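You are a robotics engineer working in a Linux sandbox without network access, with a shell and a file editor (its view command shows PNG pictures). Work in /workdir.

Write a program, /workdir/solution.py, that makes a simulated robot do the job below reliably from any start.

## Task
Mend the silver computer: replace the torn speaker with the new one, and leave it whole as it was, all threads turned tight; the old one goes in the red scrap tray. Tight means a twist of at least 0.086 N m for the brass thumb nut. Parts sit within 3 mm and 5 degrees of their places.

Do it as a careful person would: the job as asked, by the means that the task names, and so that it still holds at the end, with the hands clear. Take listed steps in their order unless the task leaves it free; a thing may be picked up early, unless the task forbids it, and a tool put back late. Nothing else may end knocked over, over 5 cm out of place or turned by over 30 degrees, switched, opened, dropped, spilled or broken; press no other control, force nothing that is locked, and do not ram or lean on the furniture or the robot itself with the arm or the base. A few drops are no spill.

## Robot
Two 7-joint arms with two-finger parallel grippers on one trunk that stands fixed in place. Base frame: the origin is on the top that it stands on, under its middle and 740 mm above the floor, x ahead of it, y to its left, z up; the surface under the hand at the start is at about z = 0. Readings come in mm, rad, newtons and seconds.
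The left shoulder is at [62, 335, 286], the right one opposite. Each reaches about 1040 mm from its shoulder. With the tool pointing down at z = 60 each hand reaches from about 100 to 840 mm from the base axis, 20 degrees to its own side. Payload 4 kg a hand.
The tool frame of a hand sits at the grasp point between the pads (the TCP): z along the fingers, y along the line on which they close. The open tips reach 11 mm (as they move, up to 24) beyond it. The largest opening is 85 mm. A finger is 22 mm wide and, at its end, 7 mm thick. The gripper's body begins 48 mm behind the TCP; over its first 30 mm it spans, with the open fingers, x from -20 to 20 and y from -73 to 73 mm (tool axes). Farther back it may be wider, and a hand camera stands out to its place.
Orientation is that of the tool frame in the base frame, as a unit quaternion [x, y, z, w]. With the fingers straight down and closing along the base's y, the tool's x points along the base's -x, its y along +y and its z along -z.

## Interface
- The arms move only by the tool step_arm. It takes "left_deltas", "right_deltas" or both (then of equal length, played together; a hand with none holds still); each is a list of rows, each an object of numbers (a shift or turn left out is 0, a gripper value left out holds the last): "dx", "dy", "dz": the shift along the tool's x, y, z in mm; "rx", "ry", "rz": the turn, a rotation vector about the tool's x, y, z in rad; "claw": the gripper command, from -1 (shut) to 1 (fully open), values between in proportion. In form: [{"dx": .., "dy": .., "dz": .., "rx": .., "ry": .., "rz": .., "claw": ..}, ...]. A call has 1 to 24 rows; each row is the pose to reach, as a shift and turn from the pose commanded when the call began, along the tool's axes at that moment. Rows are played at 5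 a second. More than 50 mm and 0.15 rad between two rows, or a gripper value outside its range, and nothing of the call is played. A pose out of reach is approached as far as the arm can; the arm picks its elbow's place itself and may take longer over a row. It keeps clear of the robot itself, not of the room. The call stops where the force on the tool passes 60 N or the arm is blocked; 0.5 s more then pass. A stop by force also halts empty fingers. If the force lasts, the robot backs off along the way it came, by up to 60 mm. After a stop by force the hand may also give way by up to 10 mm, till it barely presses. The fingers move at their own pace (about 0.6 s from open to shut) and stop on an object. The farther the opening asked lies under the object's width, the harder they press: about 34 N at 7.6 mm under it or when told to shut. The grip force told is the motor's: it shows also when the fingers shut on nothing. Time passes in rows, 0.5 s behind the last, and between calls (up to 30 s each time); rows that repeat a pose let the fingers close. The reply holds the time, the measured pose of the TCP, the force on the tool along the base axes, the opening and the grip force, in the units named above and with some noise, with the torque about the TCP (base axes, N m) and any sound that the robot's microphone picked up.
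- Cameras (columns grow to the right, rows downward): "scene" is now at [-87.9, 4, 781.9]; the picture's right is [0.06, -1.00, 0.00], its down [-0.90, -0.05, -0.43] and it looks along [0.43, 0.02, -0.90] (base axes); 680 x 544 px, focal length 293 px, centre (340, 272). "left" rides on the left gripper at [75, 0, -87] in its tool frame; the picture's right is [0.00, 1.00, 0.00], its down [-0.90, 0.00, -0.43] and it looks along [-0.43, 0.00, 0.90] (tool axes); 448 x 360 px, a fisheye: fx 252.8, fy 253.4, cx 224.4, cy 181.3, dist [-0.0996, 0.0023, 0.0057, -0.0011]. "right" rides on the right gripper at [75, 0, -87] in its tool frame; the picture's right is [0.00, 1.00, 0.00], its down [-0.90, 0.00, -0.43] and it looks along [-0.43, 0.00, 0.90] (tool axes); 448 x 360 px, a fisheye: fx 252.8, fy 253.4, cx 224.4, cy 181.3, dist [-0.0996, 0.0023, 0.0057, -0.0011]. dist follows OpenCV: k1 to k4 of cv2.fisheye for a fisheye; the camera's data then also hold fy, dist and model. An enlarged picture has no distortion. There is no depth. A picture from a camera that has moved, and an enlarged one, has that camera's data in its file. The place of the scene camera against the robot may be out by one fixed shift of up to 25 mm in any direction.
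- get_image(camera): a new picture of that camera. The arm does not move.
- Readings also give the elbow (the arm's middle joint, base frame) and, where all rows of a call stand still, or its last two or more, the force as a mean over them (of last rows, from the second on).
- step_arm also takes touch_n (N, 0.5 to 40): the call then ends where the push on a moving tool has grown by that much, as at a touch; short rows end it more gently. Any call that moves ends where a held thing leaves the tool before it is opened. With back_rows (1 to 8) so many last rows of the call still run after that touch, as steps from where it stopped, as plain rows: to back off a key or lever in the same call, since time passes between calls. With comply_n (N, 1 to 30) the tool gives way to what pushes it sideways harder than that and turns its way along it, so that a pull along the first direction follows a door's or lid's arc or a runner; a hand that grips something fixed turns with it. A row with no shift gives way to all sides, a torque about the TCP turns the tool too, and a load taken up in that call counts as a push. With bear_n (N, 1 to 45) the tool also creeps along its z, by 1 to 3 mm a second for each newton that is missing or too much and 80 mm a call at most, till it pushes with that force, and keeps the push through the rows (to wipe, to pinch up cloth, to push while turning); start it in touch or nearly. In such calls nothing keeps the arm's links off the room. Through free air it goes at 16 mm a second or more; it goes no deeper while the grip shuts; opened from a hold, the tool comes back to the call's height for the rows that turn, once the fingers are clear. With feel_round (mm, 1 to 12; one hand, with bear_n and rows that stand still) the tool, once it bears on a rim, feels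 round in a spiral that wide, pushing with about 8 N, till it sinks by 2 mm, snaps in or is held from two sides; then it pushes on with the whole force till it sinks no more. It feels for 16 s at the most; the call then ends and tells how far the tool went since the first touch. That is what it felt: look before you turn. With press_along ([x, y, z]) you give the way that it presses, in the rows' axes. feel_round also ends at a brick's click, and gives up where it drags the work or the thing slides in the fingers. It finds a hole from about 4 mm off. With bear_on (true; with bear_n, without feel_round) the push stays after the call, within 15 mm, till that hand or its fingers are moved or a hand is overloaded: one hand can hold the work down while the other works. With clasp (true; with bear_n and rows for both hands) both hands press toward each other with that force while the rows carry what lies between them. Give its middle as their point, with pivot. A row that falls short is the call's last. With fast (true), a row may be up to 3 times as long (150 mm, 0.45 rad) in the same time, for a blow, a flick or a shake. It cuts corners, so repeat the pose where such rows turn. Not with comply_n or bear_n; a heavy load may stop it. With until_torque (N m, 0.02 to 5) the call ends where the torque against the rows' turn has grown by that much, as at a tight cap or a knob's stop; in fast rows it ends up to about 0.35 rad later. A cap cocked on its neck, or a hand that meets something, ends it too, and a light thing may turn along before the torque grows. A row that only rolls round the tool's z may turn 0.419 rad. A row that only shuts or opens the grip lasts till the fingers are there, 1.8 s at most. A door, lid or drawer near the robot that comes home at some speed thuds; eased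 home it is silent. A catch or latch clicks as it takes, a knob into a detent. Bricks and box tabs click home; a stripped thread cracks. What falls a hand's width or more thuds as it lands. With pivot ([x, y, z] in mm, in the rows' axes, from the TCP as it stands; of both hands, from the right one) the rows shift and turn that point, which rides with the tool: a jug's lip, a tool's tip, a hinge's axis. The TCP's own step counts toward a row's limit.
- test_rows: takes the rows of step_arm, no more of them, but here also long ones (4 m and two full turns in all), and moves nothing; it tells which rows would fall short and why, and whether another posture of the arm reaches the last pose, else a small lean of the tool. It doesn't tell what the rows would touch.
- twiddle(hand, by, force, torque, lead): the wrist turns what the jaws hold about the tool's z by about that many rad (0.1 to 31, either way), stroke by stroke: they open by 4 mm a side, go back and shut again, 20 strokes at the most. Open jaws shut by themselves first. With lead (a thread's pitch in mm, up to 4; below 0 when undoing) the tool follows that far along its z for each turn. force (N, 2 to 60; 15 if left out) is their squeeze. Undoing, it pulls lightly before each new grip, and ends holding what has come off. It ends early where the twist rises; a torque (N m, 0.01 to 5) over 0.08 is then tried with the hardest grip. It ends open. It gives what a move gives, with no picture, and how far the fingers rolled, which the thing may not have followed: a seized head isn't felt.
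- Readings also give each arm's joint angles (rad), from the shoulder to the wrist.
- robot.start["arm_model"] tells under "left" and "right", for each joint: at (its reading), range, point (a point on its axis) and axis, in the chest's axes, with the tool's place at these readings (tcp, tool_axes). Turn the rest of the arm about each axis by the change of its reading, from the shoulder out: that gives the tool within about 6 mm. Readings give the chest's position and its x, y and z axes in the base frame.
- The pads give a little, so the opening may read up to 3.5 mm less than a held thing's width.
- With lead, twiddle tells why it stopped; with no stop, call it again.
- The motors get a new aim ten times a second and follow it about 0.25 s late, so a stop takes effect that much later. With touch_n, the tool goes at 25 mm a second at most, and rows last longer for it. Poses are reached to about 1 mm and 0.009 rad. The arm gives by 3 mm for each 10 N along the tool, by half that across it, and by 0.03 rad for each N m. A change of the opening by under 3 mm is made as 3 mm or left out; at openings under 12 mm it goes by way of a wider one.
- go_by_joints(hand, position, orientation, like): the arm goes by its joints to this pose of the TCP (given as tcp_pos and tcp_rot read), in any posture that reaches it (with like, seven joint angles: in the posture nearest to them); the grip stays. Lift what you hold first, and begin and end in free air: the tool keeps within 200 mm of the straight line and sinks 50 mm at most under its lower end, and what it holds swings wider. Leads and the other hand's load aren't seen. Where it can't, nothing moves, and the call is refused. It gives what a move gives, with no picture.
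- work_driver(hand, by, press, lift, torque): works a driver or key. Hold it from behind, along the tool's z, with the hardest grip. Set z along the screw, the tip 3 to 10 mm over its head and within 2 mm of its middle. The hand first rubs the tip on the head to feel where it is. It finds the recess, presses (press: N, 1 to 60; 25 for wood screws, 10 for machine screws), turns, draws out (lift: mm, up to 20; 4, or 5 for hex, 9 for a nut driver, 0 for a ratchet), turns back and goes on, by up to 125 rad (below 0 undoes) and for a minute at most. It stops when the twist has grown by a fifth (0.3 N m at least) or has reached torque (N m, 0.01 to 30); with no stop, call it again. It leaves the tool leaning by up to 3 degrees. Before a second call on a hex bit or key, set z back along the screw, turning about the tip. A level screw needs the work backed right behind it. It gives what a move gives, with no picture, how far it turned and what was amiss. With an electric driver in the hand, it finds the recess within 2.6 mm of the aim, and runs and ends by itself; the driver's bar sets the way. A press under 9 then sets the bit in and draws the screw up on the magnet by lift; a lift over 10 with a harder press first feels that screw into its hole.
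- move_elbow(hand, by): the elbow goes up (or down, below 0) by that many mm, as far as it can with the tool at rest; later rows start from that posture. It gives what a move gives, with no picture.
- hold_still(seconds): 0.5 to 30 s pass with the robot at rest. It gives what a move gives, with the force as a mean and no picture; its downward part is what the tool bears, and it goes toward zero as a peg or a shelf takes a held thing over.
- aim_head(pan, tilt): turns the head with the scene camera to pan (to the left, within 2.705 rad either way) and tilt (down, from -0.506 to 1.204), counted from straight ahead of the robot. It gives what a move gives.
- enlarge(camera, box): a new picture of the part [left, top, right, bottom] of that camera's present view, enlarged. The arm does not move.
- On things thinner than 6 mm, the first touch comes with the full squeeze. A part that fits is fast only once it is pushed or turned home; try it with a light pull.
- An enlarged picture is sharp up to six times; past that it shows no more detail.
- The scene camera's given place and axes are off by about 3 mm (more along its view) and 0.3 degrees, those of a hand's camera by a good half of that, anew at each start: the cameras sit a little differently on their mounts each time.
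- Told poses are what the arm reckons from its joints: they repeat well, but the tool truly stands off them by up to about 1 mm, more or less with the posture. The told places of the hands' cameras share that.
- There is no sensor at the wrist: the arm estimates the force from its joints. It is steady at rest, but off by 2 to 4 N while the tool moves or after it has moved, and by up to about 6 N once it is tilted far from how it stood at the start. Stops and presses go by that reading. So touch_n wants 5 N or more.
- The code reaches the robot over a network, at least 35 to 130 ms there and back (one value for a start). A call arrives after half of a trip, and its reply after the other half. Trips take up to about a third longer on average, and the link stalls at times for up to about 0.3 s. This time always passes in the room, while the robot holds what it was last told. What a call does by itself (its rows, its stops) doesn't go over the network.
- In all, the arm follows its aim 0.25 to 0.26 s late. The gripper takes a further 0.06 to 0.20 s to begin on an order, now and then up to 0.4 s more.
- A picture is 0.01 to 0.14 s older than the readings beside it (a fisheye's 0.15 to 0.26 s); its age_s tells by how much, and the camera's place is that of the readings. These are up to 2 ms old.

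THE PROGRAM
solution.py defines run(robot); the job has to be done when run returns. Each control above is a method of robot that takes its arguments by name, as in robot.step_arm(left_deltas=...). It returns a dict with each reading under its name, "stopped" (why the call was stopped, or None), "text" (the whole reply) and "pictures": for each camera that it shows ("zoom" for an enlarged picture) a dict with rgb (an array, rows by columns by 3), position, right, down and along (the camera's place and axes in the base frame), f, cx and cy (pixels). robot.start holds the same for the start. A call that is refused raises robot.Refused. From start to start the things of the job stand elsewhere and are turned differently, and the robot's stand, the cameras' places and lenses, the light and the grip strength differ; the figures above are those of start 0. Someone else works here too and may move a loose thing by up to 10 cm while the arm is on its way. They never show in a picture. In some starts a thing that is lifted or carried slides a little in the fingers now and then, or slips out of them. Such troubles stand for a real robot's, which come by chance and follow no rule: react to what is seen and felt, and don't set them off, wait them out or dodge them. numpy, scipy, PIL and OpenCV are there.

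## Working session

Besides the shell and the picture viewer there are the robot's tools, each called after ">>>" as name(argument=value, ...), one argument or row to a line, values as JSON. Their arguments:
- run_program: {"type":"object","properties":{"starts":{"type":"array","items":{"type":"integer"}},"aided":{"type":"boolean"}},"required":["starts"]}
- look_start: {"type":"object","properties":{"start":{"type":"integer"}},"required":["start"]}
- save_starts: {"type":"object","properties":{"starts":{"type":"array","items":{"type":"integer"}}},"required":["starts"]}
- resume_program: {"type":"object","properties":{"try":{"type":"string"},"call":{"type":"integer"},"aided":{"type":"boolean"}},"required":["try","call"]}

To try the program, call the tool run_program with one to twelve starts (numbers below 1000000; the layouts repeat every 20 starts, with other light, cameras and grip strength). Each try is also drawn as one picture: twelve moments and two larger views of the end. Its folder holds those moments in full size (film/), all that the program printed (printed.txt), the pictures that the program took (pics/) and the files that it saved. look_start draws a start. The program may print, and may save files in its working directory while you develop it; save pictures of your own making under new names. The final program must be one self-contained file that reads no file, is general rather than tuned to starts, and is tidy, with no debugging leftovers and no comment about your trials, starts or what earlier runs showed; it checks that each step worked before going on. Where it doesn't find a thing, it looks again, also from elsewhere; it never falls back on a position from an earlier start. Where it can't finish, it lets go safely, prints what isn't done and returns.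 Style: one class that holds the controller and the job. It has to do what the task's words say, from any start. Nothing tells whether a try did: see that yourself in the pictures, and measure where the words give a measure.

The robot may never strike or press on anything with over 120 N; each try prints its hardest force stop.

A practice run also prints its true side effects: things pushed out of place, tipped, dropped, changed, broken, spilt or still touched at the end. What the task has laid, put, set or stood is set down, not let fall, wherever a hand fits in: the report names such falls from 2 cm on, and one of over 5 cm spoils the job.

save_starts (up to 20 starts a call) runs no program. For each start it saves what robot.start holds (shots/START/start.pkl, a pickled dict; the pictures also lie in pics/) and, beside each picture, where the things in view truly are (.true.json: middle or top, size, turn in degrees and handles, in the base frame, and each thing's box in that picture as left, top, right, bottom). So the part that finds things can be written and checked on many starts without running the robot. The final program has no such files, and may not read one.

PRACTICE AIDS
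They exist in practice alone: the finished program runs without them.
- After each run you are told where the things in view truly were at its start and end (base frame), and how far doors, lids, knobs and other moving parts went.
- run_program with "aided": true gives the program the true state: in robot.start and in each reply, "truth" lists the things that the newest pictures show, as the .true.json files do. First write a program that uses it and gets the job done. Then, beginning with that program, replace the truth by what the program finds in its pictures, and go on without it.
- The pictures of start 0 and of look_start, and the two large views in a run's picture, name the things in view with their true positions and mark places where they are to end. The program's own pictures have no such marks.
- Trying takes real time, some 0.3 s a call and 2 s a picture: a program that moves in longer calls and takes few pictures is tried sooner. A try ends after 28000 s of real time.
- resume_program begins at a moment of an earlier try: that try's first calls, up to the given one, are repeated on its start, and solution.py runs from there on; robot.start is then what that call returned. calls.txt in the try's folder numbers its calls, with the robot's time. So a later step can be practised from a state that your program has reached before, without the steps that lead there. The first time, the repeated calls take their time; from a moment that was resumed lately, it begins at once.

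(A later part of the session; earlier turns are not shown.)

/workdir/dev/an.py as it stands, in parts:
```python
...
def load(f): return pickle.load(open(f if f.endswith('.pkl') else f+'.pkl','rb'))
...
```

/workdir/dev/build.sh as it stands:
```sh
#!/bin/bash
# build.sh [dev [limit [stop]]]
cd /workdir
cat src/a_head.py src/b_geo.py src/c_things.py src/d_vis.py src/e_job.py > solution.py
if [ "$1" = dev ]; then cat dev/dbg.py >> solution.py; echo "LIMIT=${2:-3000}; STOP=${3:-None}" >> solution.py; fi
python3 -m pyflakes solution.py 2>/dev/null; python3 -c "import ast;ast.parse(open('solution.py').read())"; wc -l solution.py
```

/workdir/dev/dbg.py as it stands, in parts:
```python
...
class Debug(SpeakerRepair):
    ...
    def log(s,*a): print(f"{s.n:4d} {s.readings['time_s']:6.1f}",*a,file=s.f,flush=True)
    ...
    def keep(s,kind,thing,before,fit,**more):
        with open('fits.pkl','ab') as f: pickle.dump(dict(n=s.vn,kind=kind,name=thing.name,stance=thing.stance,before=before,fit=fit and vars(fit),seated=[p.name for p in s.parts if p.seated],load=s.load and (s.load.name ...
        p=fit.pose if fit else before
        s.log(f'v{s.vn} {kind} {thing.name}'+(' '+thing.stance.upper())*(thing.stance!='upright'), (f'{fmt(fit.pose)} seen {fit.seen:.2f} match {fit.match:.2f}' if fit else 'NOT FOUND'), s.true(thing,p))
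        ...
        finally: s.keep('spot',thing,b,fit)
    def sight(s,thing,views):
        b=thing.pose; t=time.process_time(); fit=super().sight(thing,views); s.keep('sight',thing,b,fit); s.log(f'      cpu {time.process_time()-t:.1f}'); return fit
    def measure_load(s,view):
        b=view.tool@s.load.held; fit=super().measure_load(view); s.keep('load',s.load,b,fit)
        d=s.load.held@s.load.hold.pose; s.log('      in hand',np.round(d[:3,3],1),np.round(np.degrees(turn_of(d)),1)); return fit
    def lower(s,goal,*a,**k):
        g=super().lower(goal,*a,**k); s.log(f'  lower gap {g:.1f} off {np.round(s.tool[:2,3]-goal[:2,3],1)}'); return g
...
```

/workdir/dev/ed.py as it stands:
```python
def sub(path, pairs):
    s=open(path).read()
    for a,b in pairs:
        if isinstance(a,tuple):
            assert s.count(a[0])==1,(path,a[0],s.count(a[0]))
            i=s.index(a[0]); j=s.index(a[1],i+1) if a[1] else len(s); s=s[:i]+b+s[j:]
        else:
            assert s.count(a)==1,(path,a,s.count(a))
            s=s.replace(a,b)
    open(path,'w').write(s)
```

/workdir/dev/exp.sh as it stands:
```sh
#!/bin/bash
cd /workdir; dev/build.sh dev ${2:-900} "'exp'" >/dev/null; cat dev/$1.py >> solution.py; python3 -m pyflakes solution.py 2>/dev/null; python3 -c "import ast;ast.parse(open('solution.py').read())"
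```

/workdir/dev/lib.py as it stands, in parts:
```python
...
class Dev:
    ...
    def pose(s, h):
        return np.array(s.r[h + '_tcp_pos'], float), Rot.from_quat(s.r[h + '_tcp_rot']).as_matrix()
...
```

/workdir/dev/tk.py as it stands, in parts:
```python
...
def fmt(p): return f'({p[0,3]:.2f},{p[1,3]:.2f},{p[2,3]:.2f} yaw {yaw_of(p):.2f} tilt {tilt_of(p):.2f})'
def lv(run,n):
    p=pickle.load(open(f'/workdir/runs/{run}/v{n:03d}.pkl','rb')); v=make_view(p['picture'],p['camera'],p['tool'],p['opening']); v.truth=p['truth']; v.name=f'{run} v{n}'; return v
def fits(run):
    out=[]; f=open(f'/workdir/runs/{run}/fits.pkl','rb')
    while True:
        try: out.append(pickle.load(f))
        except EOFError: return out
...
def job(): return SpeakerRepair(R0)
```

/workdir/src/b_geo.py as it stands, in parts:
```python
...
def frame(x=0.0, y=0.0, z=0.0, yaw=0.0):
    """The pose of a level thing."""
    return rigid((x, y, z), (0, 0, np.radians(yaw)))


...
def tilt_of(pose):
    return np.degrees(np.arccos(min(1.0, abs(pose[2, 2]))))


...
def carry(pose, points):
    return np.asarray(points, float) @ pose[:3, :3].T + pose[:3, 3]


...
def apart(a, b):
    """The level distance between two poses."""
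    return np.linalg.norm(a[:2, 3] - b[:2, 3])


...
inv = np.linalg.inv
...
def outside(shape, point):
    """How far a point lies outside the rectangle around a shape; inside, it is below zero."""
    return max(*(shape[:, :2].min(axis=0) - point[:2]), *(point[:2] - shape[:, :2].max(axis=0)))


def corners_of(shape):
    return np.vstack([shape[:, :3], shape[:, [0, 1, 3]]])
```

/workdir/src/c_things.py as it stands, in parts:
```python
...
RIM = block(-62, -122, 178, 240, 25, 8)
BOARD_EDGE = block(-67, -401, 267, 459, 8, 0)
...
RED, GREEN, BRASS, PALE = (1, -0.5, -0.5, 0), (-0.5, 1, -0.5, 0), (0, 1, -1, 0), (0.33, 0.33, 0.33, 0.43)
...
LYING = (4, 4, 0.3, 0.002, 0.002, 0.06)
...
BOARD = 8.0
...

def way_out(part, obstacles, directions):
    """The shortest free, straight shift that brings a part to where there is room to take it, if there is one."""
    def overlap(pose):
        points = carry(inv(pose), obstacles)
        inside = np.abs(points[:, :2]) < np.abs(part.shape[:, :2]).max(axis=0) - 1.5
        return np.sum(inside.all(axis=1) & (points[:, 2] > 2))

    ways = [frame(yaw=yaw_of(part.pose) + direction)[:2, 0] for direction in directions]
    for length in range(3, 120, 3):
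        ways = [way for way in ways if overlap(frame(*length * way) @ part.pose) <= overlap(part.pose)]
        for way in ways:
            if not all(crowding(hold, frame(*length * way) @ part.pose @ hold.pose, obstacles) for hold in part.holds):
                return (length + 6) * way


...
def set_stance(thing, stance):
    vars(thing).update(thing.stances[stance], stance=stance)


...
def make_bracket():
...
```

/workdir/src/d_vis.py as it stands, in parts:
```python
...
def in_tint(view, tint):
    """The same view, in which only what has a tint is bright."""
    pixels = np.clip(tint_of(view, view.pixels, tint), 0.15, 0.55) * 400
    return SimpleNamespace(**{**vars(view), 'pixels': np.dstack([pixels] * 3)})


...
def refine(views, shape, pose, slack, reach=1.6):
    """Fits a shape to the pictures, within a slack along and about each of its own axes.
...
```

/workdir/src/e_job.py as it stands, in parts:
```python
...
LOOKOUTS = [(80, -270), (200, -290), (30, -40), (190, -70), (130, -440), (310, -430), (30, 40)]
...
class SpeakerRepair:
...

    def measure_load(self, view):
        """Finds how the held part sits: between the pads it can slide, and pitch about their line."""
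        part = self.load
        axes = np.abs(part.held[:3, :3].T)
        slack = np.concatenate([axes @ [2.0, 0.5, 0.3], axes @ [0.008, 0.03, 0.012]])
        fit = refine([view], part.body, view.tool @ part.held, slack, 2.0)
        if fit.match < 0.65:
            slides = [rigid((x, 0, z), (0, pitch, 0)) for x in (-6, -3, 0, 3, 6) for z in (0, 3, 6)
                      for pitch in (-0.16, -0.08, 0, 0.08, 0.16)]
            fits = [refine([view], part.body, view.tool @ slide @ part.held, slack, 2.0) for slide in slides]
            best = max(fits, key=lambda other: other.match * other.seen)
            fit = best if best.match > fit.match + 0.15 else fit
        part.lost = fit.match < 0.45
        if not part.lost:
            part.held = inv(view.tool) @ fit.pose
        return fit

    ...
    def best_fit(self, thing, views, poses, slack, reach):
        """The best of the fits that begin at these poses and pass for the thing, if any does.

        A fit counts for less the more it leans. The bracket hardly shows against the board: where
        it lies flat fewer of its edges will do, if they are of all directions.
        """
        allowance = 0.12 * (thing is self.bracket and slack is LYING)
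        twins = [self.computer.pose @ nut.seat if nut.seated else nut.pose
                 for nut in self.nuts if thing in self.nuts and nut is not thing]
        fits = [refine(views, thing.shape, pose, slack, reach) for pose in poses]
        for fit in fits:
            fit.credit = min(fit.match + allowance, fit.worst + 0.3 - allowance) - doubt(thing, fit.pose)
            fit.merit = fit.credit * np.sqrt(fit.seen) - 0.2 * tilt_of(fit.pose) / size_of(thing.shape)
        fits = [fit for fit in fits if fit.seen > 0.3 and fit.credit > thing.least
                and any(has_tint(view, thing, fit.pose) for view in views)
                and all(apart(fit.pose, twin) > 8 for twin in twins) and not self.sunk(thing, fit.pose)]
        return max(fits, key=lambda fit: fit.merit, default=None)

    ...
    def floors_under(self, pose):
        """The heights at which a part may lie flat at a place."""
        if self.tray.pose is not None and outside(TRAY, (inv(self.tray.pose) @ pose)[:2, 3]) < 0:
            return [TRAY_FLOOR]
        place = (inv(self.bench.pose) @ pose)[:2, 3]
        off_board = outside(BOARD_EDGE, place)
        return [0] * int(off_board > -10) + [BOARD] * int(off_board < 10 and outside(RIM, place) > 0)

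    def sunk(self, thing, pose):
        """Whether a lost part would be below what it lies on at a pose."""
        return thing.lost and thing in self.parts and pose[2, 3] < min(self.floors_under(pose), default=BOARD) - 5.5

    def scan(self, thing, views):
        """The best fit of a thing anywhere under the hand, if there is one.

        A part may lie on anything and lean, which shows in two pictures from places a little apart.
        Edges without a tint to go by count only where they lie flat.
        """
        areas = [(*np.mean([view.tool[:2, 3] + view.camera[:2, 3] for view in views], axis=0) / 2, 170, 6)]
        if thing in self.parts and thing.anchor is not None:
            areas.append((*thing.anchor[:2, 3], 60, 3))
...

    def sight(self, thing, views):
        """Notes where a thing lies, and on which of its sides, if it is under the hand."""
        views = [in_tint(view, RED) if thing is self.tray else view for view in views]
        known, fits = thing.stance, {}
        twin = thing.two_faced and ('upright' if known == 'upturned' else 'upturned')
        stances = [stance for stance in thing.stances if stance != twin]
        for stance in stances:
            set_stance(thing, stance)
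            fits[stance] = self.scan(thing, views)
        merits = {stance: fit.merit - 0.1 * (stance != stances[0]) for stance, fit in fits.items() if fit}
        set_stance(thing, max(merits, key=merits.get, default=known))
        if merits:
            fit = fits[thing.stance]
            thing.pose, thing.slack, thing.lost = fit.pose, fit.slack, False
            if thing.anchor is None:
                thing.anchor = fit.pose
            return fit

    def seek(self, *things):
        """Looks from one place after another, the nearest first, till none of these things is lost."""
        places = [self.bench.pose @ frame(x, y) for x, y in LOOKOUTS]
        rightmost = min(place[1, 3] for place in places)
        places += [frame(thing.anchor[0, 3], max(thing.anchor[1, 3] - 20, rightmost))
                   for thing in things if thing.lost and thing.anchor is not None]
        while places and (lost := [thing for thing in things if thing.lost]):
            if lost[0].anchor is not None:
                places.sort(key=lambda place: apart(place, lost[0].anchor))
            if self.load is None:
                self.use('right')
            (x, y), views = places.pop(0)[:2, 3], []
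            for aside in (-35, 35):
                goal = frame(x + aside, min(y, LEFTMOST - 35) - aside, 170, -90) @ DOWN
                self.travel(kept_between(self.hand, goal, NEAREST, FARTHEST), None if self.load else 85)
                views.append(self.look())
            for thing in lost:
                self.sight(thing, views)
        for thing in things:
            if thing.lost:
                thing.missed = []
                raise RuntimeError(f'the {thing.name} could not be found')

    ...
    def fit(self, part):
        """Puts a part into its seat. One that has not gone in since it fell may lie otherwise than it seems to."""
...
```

```bash
cd /workdir && cat dev/tk.py | head -40; cat > dev/t18.py <<'E'
exec(open('/workdir/dev/tk.py').read())
import os
B=make_bracket()
rows=[]
for run in sorted(os.listdir('runs')):
    if not os.path.exists(f'runs/{run}/fits.pkl') or run<'030': continue
    for f in fits(run):
        if f['name']=='bracket' and f['kind']=='sight' and f['fit']:
            v=pickle.load(open(f'runs/{run}/v{f["n"]:03d}.pkl','rb'))
            t=[t for t in v['truth'] or [] if t['name']=='speaker bracket' and 'centre' in t]
            set_stance(B,f['stance']); pose=f['fit']['pose']; comp=f['poses']['computer']
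            err=apart(frame(*t[0]['centre']),pose@frame(z=4)) if t else 999
            low=carry(pose,corners_of(B.shape))[:,2].min()
            rim=carry(inv(pose)@comp,RIM[:,:3])
            ins=(np.abs(rim[:,:2])<np.abs(B.shape[:,:2]).max(0)-2).all(1)
            cut=rim[ins,2].max() if ins.any() else -99
            rel=(inv(comp)@pose)[:3,3]
            if err>5.5 or cut>-50 or low<5 and outside(BOARD_EDGE,rel)<0: print(run,f['n'],f['stance'],'err %.0f'%err,'low %.1f'%low,'cut %.1f n%d'%(cut,ins.sum()),'tilt %.0f'%tilt_of(pose),'roll %.0f'%np.degrees(np.arcsin(pose[2,1])),rel.round(),'m %.2f'%f['fit']['match'],'true tilt',t and t[0]['tilt'])
E
python3 dev/t18.py
```

```text
import sys,pickle,glob,json,time
from PIL import Image
def source(*names): return ''.join(open(f'/workdir/src/{n}.py').read() for n in names)
exec(source('a_head','b_geo','c_things','d_vis','e_job'))
NOM=np.eye(4); NOM[:3,:3]=Rotation.from_matrix(np.array([[0,1,0],[-.9023,0,-.4312],[-.4312,0,.9023]]).T).as_matrix(); NOM[:3,3]=[75,0,-87.3]
def loadv(f,mount=None,hand='right'):
    p=pickle.load(open('/workdir/runs/'+f+'.pkl','rb')); tool=camera_of(p)@inv(NOM)
    if mount is None: mount=rigid((-1.6,1.55,0))@NOM
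    v=make_view(p,tool@mount,tool,p['readings'][hand+'_opening']); v.name=f; return v
def draw(v,items,k=2,mask=True):
    im=cv2.resize(v.picture['rgb'],None,fx=k,fy=k,interpolation=cv2.INTER_CUBIC); im=(255*(im/255.)**0.7).astype(np.uint8)
    if mask:
        c,_=cv2.findContours(cv2.resize(v.hidden,None,fx=k,fy=k,interpolation=0),cv2.RETR_LIST,cv2.CHAIN_APPROX_SIMPLE); cv2.drawContours(im,c,-1,(255,0,255),1)
    for shape,pose in items:
        e=measure(v,shape,pose,0.6); uv=(project(v,e.points)+.5)*k
        for i,(u,w) in enumerate(uv):
            if e.in_sight[i]: cv2.circle(im,(int(u),int(w)),1,(0,255,255) if e.found[i] and abs(e.gap[i])<0.1+1.5*e.noise[i] else (255,40,0),-1)
    cv2.putText(im,getattr(v,'name',''),(4,12),0,0.45,(255,255,0),1)
    return im
def tile(ims, cols, out='/workdir/pics/m1.png'):
    w=max(i.shape[1] for i in ims); h=max(i.shape[0] for i in ims)
    W=np.zeros((h*((len(ims)+cols-1)//cols),w*cols,3),np.uint8)
    for k,i in enumerate(ims): W[(k//cols)*h:(k//cols)*h+i.shape[0],(k%cols)*w:(k%cols)*w+i.shape[1]]=i
    Image.fromarray(W).save(out)
def fmt(p): return f'({p[0,3]:.2f},{p[1,3]:.2f},{p[2,3]:.2f} yaw {yaw_of(p):.2f} tilt {tilt_of(p):.2f})'
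def lv(run,n):
    p=pickle.load(open(f'/workdir/runs/{run}/v{n:03d}.pkl','rb')); v=make_view(p['picture'],p['camera'],p['tool'],p['opening']); v.truth=p['truth']; v.name=f'{run} v{n}'; return v
def fits(run):
    out=[]; f=open(f'/workdir/runs/{run}/fits.pkl','rb')
    while True:
        try: out.append(pickle.load(f))
        except EOFError: return out
class R0: start=pickle.load(open('/workdir/shots/6/start.pkl','rb'))
def job(): return SpeakerRepair(R0)
035_start131 22 upright err 0 low -7.7 cut -99.0 n0 tilt 11 roll 0 [ 105. -221.    2.] m 0.68 true tilt 14
035_start137 29 upright err 8 low 20.1 cut -99.0 n0 tilt 7 roll 4 [ 212. -358.   25.] m 0.71 true tilt 11
035_start137 137 upright err 20 low 27.9 cut -99.0 n0 tilt 22 roll 22 [ 287. -529.   32.] m 0.60 true tilt 95
036_start145 26 upright err 154 low 17.6 cut 5.3 n53 tilt 25 roll -25 [   4. -124.   22.] m 0.75 true tilt 95
036_start145 34 upright err 6 low -0.7 cut -99.0 n0 tilt 31 roll -31 [  85. -261.    3.] m 0.57 true tilt 95
036_start145 40 upright err 8 low 14.5 cut -99.0 n0 tilt 16 roll -16 [  87. -259.   17.] m 0.62 true tilt 95
036_start148 24 upright err 0 low -1.0 cut -99.0 n0 tilt 30 roll -30 [  66. -234.    5.] m 0.60 true tilt 0
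037_start145 12 upright err 168 low 9.5 cut 11.4 n15 tilt 21 roll 20 [  -8. -112.   15.] m 0.69 true tilt 95
039_start145 8 upright err 194 low 6.1 cut -99.0 n0 tilt 13 roll 7 [ 53. -66.  16.] m 0.88 true tilt 95
039_start145 11 upright err 195 low 10.9 cut -99.0 n0 tilt 5 roll 5 [ 55. -64.  13.] m 0.86 true tilt 95
040_start165 28 upturned err 74 low 5.3 cut -99.0 n0 tilt 0 roll -0 [ 257. -286.    0.] m 0.55 true tilt 10
040_start168 25 toppled err 145 low 0.5 cut -99.0 n0 tilt 0 roll -0 [ 270. -113.    0.] m 0.77 true tilt 95
040_start168 27 upturned err 9 low 6.9 cut 22.5 n53 tilt 5 roll 5 [ 123. -122.    3.] m 0.63 true tilt 95
040_start168 30 upright err 9 low 15.0 cut 9.2 n53 tilt 5 roll 5 [ 121. -124.   16.] m 0.66 true tilt 95
040_start168 33 upturned err 96 low 13.3 cut 15.8 n53 tilt 13 roll 13 [182. -53.  10.] m 0.71 true tilt 95
040_start169 34 upright err 182 low 3.8 cut 18.3 n53 tilt 19 roll 19 [-60.  23.   7.] m 0.73 true tilt 7
040_start169 37 upright err 1 low 23.0 cut 1.1 n14 tilt 21 roll 21 [  61. -112.   26.] m 0.59 true tilt 7
040_start169 42 upright err 0 low 25.7 cut -0.7 n11 tilt 3 roll -3 [  67. -115.   26.] m 0.66 true tilt 0
043_start168 8 upturned err 8 low 13.2 cut 17.1 n54 tilt 0 roll -0 [ 125. -123.    8.] m 0.50 true tilt 95
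043_start168 11 upright err 7 low 12.7 cut 11.0 n53 tilt 10 roll 10 [ 127. -123.   17.] m 0.62 true tilt 95
043_start168 14 upturned err 168 low 1.9 cut -99.0 n0 tilt 14 roll -6 [266. -37.   9.] m 0.78 true tilt 95
043_start168 17 upright err 7 low 17.1 cut 6.0 n52 tilt 13 roll 13 [ 127. -123.   19.] m 0.65 true tilt 95
043_start168 20 upturned err 87 low 25.7 cut 1.9 n14 tilt 37 roll 37 [173. -59.  30.] m 0.72 true tilt 95
043_start168 22 upturned err 86 low 32.5 cut -99.0 n0 tilt 38 roll 38 [172. -60.  33.] m 0.79 true tilt 95
043_start168 25 upturned err 7 low 17.4 cut 12.6 n53 tilt 5 roll -4 [ 126. -124.   14.] m 0.66 true tilt 95
```

```bash
cd /workdir && python3 - <<'E'
exec(open('dev/ed.py').read())
sub('src/e_job.py',[
(('    def sunk(self, thing, pose):','    def scan(self'),
'''    def sunk(self, thing, pose):
        """Whether a lost part would be below what it lies on at a pose, or the bracket in the rim that it resembles."""
        if not thing.lost or thing not in self.parts:
            return False
        return (pose[2, 3] < min(self.floors_under(pose), default=BOARD) - 5.5
                or thing is self.bracket and overlap(thing.shape, pose, carry(self.bench.pose, RIM[:, :3]), 4) > 0)

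'''),
])
sub('src/c_things.py',[
(('def way_out(part, obstacles, directions):','    ways = [frame(yaw='),
'''def overlap(shape, pose, obstacles, height=2):
    """How many of these points are inside the box around a shape, and this high above its foot."""
    points = carry(inv(pose), obstacles)
    inside = np.abs(points[:, :2]) < np.abs(shape[:, :2]).max(axis=0) - 1.5
    return np.sum(inside.all(axis=1) & (points[:, 2] > height))


def way_out(part, obstacles, directions):
    """The shortest free, straight shift that brings a part to where there is room to take it, if there is one."""
    at_first = overlap(part.shape, part.pose, obstacles)
'''),
("if overlap(frame(*length * way) @ part.pose) <= overlap(part.pose)]","if overlap(part.shape, frame(*length * way) @ part.pose, obstacles) <= at_first]"),
])
E
cat > dev/t19.py <<'E'
exec(open('/workdir/dev/tk.py').read())
from multiprocessing import Pool
cv2.setNumThreads(1)
def one(a):
    run,n=a
    f=[f for f in fits(run) if f['n']==n and f['name']=='bracket' and f['kind']=='sight'][0]
    j=job(); j.bench.pose=j.computer.pose=f['poses']['computer']; j.tray.pose=f['poses']['scrap tray']
    vs=[lv(run,n-1),lv(run,n)]; b=j.bracket; t=[t for t in vs[1].truth if t['name']=='speaker bracket'][0]
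    b.anchor=frame(400,-50,30) if '168' in run else frame(*t['centre']); b.lost=True; out=f'{run} {n} true {t["centre"]} {t["tilt"]}\n'
    for st in b.stances:
        set_stance(b,st); r=j.scan(b,vs); out+=f'   {st} '+(f'{fmt(r.pose)} m {r.match:.2f} w {r.worst:.2f} merit {r.merit:.2f}' if r else '-')+'\n'
    set_stance(b,'toppled')
    for yaw in(0,180):
        r=refine(vs,b.shape,frame(*t['centre'][:2],8,t['yaw']+90+yaw),LYING,2.5); out+=f'   from truth {fmt(r.pose)} m {r.match:.2f} w {r.worst:.2f} seen {r.seen:.2f}\n'
    return out
with Pool(2) as p: print(*p.map(one,[('043_start168',n) for n in(8,11,17,25)]))
E
time python3 dev/t19.py
```

```text
043_start168 8 true [377.0, -1.0, 15.0] 95
   upright (378.10,5.83,26.17 yaw -2.48 tilt 34.69) m 0.63 w 0.44 merit 0.44
   upturned (514.84,92.46,11.89 yaw 89.63 tilt 7.35) m 0.74 w 0.47 merit 0.52
   toppled -
   from truth (376.06,-1.63,8.14 yaw 178.00 tilt 0.01) m 0.46 w 0.26 seen 1.00
   from truth (377.99,-0.26,8.03 yaw -2.24 tilt 0.01) m 0.49 w 0.41 seen 1.00
 043_start168 11 true [377.0, -1.0, 15.0] 95
   upright -
   upturned (514.17,96.05,13.72 yaw 88.61 tilt 5.98) m 0.75 w 0.48 merit 0.52
   toppled -
   from truth (379.00,-1.30,7.94 yaw 178.42 tilt 0.01) m 0.43 w 0.29 seen 1.00
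   from truth (377.47,-0.25,8.01 yaw -2.22 tilt 0.01) m 0.49 w 0.35 seen 1.00
 043_start168 17 true [377.0, -1.0, 15.0] 95
   upright (376.70,4.74,36.79 yaw 0.40 tilt 12.44) m 0.62 w 0.32 merit 0.51
   upturned -
   toppled -
   from truth (378.22,-1.36,8.02 yaw 178.07 tilt 0.01) m 0.44 w 0.21 seen 1.00
   from truth (378.29,0.56,7.88 yaw 0.33 tilt 0.02) m 0.54 w 0.44 seen 1.00
 043_start168 25 true [377.0, -1.0, 15.0] 95
   upright (374.00,3.13,21.45 yaw 0.03 tilt 18.78) m 0.62 w 0.37 merit 0.50
   upturned (376.67,5.56,21.78 yaw 0.03 tilt 7.09) m 0.62 w 0.47 merit 0.53
   toppled -
   from truth (378.41,-1.25,8.02 yaw 178.52 tilt 0.00) m 0.42 w 0.24 seen 1.00
   from truth (377.83,-0.59,7.95 yaw -2.61 tilt 0.00) m 0.48 w 0.35 seen 1.00

real	1m16.634s
user	2m14.784s
sys	0m0.937s
```

```bash
cd /workdir && python3 - <<'E'
exec(open('dev/ed.py').read())
sub('src/e_job.py',[
(('    def sunk(self, thing, pose):','    def scan(self'),
'''    def ruled_out(self, thing, pose):
        """Whether a lost part would be below what it lies on at a pose, or the bracket be mistaken for a long edge."""
        if not thing.lost or thing not in self.parts:
            return False
        long_edges = carry(self.bench.pose, np.vstack([RIM, BOARD_EDGE])[:, :3])
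        return (pose[2, 3] < min(self.floors_under(pose), default=BOARD) - 5.5
                or thing is self.bracket and overlap(thing.shape, pose, long_edges, -np.inf) > 30)

'''),
("not self.sunk(thing, fit.pose)","not self.ruled_out(thing, fit.pose)"),
])
E
awk 'length>120' src/*; time python3 dev/t19.py | grep -v "from truth"; dev/exp.sh e21 420
```

```text
043_start168 8 true [377.0, -1.0, 15.0] 95
   upright -
   upturned (503.96,18.69,27.75 yaw -90.72 tilt 11.52) m 0.69 w 0.51 merit 0.52
   toppled -
 043_start168 11 true [377.0, -1.0, 15.0] 95
   upright -
   upturned (512.10,93.70,16.35 yaw 91.27 tilt 9.68) m 0.75 w 0.43 merit 0.49
   toppled -
 043_start168 17 true [377.0, -1.0, 15.0] 95
   upright (377.88,3.52,20.14 yaw 0.95 tilt 25.00) m 0.63 w 0.43 merit 0.48
   upturned -
   toppled -
 043_start168 25 true [377.0, -1.0, 15.0] 95
   upright (374.00,3.13,21.45 yaw 0.03 tilt 18.78) m 0.62 w 0.37 merit 0.50
   upturned (424.60,71.01,29.69 yaw -96.31 tilt 35.85) m 0.71 w 0.47 merit 0.40
   toppled -

real	1m28.661s
user	2m17.115s
sys	0m0.970s
```

```bash
cd /workdir && cat > dev/t20.py <<'E'
exec(open('/workdir/dev/tk.py').read())
import os,collections
NAMES={'torn speaker':'torn speaker','new speaker':'new speaker','bracket':'speaker bracket','near thumb nut':'brass thumb nut','far thumb nut':'brass thumb nut','guard':'green speaker guard','link':'white speaker link'}
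R=collections.defaultdict(list)
for run in sorted(os.listdir('runs')):
    if not os.path.exists(f'runs/{run}/fits.pkl') or run<'030': continue
    for f in fits(run):
        if f['name'] in NAMES and f['kind']=='sight' and f['fit']:
            v=pickle.load(open(f'runs/{run}/v{f["n"]:03d}.pkl','rb'))
            if not v['truth']: continue
            t=[t for t in v['truth'] if t['name']==NAMES[f['name']] and 'centre' in t]
            pose=f['fit']['pose']
            err=min([np.linalg.norm(np.array(u['centre'])-carry(pose,(0,0,5))) for u in t],default=999)
            R[f['name'].split()[-1],err<6].append(round(f['fit']['merit'],2))
for k in sorted(R): print(k,len(R[k]),' '.join(f'{m:.2f}'[1:] if m<1 else '1' for m in sorted(R[k])[:40]))
E
python3 dev/t20.py
```

```text
('bracket', np.False_) 25 .41 .43 .45 .46 .47 .48 .49 .49 .50 .51 .51 .52 .53 .54 .54 .54 .58 .58 .61 .62 .70 .72 .72 .72 .80
('bracket', np.True_) 77 .45 .47 .54 .56 .61 .62 .62 .64 .65 .66 .66 .68 .70 .71 .71 .72 .73 .73 .73 .74 .75 .76 .76 .77 .77 .77 .78 .78 .79 .79 .79 .79 .79 .79 .80 .80 .80 .81 .81 .82
('guard', np.True_) 14 .54 .91 .92 .93 .96 .98 .98 1 1 1 1 1 1 1
('link', np.False_) 23 .66 .68 .68 .68 .68 .69 .69 .69 .69 .70 .70 .70 .70 .71 .71 .71 .72 .72 .72 .73 .73 .74 .76
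('link', np.True_) 3 .84 .89 .91
('nut', np.True_) 4 .74 .74 .91 .97
('speaker', np.True_) 52 .61 .62 .63 .64 .65 .65 .65 .69 .70 .73 .73 .74 .77 .78 .79 .79 .82 .82 .82 .82 .85 .86 .86 .88 .88 .89 .89 .90 .90 .91 .91 .92 .93 .93 .94 .95 .96 .97 1 1
```

```bash
cd /workdir && python3 - <<'E'
exec(open('dev/ed.py').read())
sub('src/e_job.py',[
(('    def sight(self, thing, views):','        places = [self.bench.pose @ frame(x, y) for x, y in LOOKOUTS]'),
'''    def sight(self, thing, views):
        """The fits of a thing under the hand, one at the most for each side that it may lie on."""
        views = [in_tint(view, RED) if thing is self.tray else view for view in views]
        known, fits = thing.stance, []
        twin = thing.two_faced and ('upright' if known == 'upturned' else 'upturned')
        for rank, stance in enumerate(stance for stance in thing.stances if stance != twin):
            set_stance(thing, stance)
            if fit := self.scan(thing, views):
                fit.stance, fit.odds = stance, fit.merit - 0.1 * (rank > 0)
                fits.append(fit)
        set_stance(thing, known)
        return fits

    def seek(self, *things):
        """Looks from one place after another, the nearest first, till none of these things is lost.

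        A poor fit of a part counts only if no place shows a better one.
        """
        fits = {thing.name: [] for thing in things}
'''),
('''                self.sight(thing, views)
''','''                fits[thing.name] += self.sight(thing, views)
                best = max(fits[thing.name], key=lambda fit: fit.odds, default=None)
                if best and (best.merit > 0.6 or thing not in self.parts or not places):
                    set_stance(thing, best.stance)
                    thing.pose, thing.slack, thing.lost = best.pose, best.slack, False
                    thing.anchor = best.pose if thing.anchor is None else thing.anchor
'''),
])
sub('dev/dbg.py',[(("    def sight(s,thing,views):","    def measure_load"),
'''    def sight(s,thing,views):
        b=thing.pose; t=time.process_time(); fits=super().sight(thing,views); known=thing.stance
        fit=max(fits,key=lambda f:f.odds,default=None)
        if fit: set_stance(thing,fit.stance)
        s.keep('sight',thing,b,fit); set_stance(thing,known); s.log(f'      cpu {time.process_time()-t:.1f} merit',fit and round(fit.merit,2)); return fits
''')])
E
awk 'length>120' src/*; dev/exp.sh e21 420
```

```text
(no output)
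```

>>> resume_program(
  try="040_start168",
  call=176,
  aided=true,
)

```text
start 168: the program ran to its end; ended at 699 s after 54 calls; force stops 0; side effects: none; picture: runs/044_start168/film.png
truly, at the start (base frame, mm): new speaker middle [241.0, -181.0, 14.0], turned -11.0 degrees; speaker bracket middle [251.0, 130.0, 30.0], turned -90.0 degrees; brass thumb nut middle [203.0, 130.0, 33.0], turned -90.0 degrees; brass thumb nut middle [299.0, 130.0, 33.0], turned -90.0 degrees; green speaker guard middle [266.0, 61.0, 23.0], turned -90.0 degrees; white speaker link middle [287.0, 183.0, 30.0], turned -90.0 degrees; torn speaker middle [253.0, 115.0, 20.0], turned -90.0 degrees; red scrap tray top [436.0, -141.0, 12.0], turned -90.0 degrees; red scrap tray middle [436.0, -141.0, 18.0], turned -90.0 degrees; speaker leaflet middle [617.0, 170.0, 133.0], turned -90.0 degrees; silver computer middle [309.0, 189.0, 22.0], turned -90.0 degrees; repair work board middle [351.0, 159.0, 4.0], turned -90.0 degrees
truly, at the end (base frame, mm): new speaker middle [241.0, -181.0, 14.0], turned -11.0 degrees; speaker bracket middle [377.0, -1.0, 15.0], turned 90.0 degrees; brass thumb nut middle [449.0, -349.0, 5.0], turned -158.0 degrees; green speaker guard middle [574.0, -351.0, 6.0], turned -90.0 degrees; white speaker link middle [504.0, -303.0, 4.0], turned -90.0 degrees; torn speaker middle [253.0, 115.0, 20.0], turned -90.0 degrees; red scrap tray top [436.0, -141.0, 12.0], turned -90.0 degrees; repair work board middle [351.0, 159.0, 4.0], turned -90.0 degrees; red scrap tray middle [436.0, -141.0, 18.0], turned -90.0 degrees; silver computer middle [309.0, 189.0, 22.0], turned -90.0 degrees; speaker leaflet middle [617.0, 170.0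, 133.0], turned -90.0 degrees; purple cloth middle [375.0, 710.0, 14.0], its own corners [[257.0, 761.0, 12.0], [280.0, 652.0, 1.0], [426.0, 612.0, 1.0], [464.0, 821.0, 1.0]], 34% lying open
Trouble: the bracket is not where it was.
budget used up
```

```bash
cd /workdir; grep -v "step_\|move_\|scrap tray" runs/044_start168/log.txt | cut -c1-170 | sed 's/seen //; s/match //' | head -70
```

```text
   0  408.8 ===== survey real 0
   4  414.4 v1 sight computer (250.2,130.8,2.7 y-0.4 t0.0) 0.96 0.74 TRUE (251.0,130.0,0.0 y-0.0 t0.0) tilt 0 ERR -0.8 0.8 2.7 -0.4
   4  414.4       cpu 1.2 merit 0.71
   6  419.4 v2 spot computer (251.0,129.5,3.5 y-0.3 t0.0) 0.95 0.86 TRUE (251.0,130.0,0.0 y-0.0 t0.0) tilt 0 ERR -0.0 -0.5 3.5 -0.3
   9  426.2 v3 spot computer (251.5,131.7,3.1 y-0.3 t0.0) 0.94 0.84 TRUE (251.0,130.0,0.0 y-0.0 t0.0) tilt 0 ERR 0.5 1.7 3.1 -0.3
  11  429.9 v4 spot computer (251.3,130.4,0.3 y-0.3 t0.0) 0.97 0.87 TRUE (251.0,130.0,0.0 y-0.0 t0.0) tilt 0 ERR 0.3 0.4 0.3 -0.3
  15  434.6       cpu 0.5 merit 0.95
  15  434.6 ===== fit bracket real 28
  19  439.3 v8 sight bracket UPTURNED (513.0,91.4,14.2 y-88.7 t9.1) 0.95 0.76 TRUE (377.0,-1.0,8.0 y180.0 t0.0) tilt 95 ERR 136.7 92.2 3.6 -88.7
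  19  439.3       cpu 35.2 merit 0.53
  23  473.3 v10 sight bracket UPTURNED (495.5,-117.6,17.0 y88.6 t28.5) 1.00 0.69 TRUE (377.0,-1.0,8.0 y180.0 t0.0) tilt 95 ERR 120.6 -116.6 5.9 88.6
  23  473.3       cpu 30.0 merit 0.46
  27  508.4 v12 sight bracket NOT FOUND TRUE (377.0,-1.0,8.0 y180.0 t0.0) tilt 95 ERR 22.9 -48.9 19.5 0.0
  27  508.4       cpu 29.8 merit None
  31  542.5 v14 sight bracket (375.9,2.8,36.6 y0.2 t31.4) 1.00 0.62 TRUE (377.0,-1.0,8.0 y180.0 t0.0) tilt 95 ERR -1.2 6.1 25.5 0.2
  31  542.5       cpu 28.4 merit 0.45
  35  576.8 v16 sight bracket NOT FOUND TRUE (377.0,-1.0,8.0 y180.0 t0.0) tilt 95 ERR 22.9 -48.9 19.5 0.0
  35  576.8       cpu 25.5 merit None
  39  606.5 v18 sight bracket UPTURNED (376.7,3.7,17.7 y3.0 t33.0) 0.78 0.64 TRUE (377.0,-1.0,8.0 y180.0 t0.0) tilt 95 ERR -0.3 2.3 6.5 3.0
  39  606.5       cpu 21.7 merit 0.4
  43  634.1 v20 sight bracket UPTURNED (483.0,-150.3,39.3 y-91.4 t21.1) 0.88 0.75 TRUE (377.0,-1.0,8.0 y180.0 t0.0) tilt 95 ERR 107.6 -149.3 28.5 88.6
  43  634.1       cpu 26.4 merit 0.44
  47  664.5 v22 sight bracket NOT FOUND TRUE (377.0,-1.0,8.0 y180.0 t0.0) tilt 95 ERR 22.9 -48.9 19.5 0.0
  47  664.5       cpu 26.1 merit None
  47  664.5   hold right (0.0,0.0,26.8 y-180.0 t0.0) 12.8 misses 0 crowd 0
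  51  698.8 v23 spot bracket NOT FOUND TRUE (377.0,-1.0,8.0 y180.0 t0.0) tilt 95 ERR -1.2 6.1 25.5 0.2
  51  698.8 !!!!! RuntimeError('the bracket is not where it was')
```

```bash
cd /workdir && dev/build.sh && awk 'length>120' solution.py; grep -n "DROP\|Debug\|truth\|open(" solution.py; tail -5 solution.py; cp solution.py old/solution_045.py; cp -r src old/src_045
```

```text
1433 solution.py
        print('Not done: ' + '; '.join(step[0] for step in steps) + '.' if steps else 'The speaker is replaced.')


def run(robot):
    SpeakerRepair(robot).run()
```

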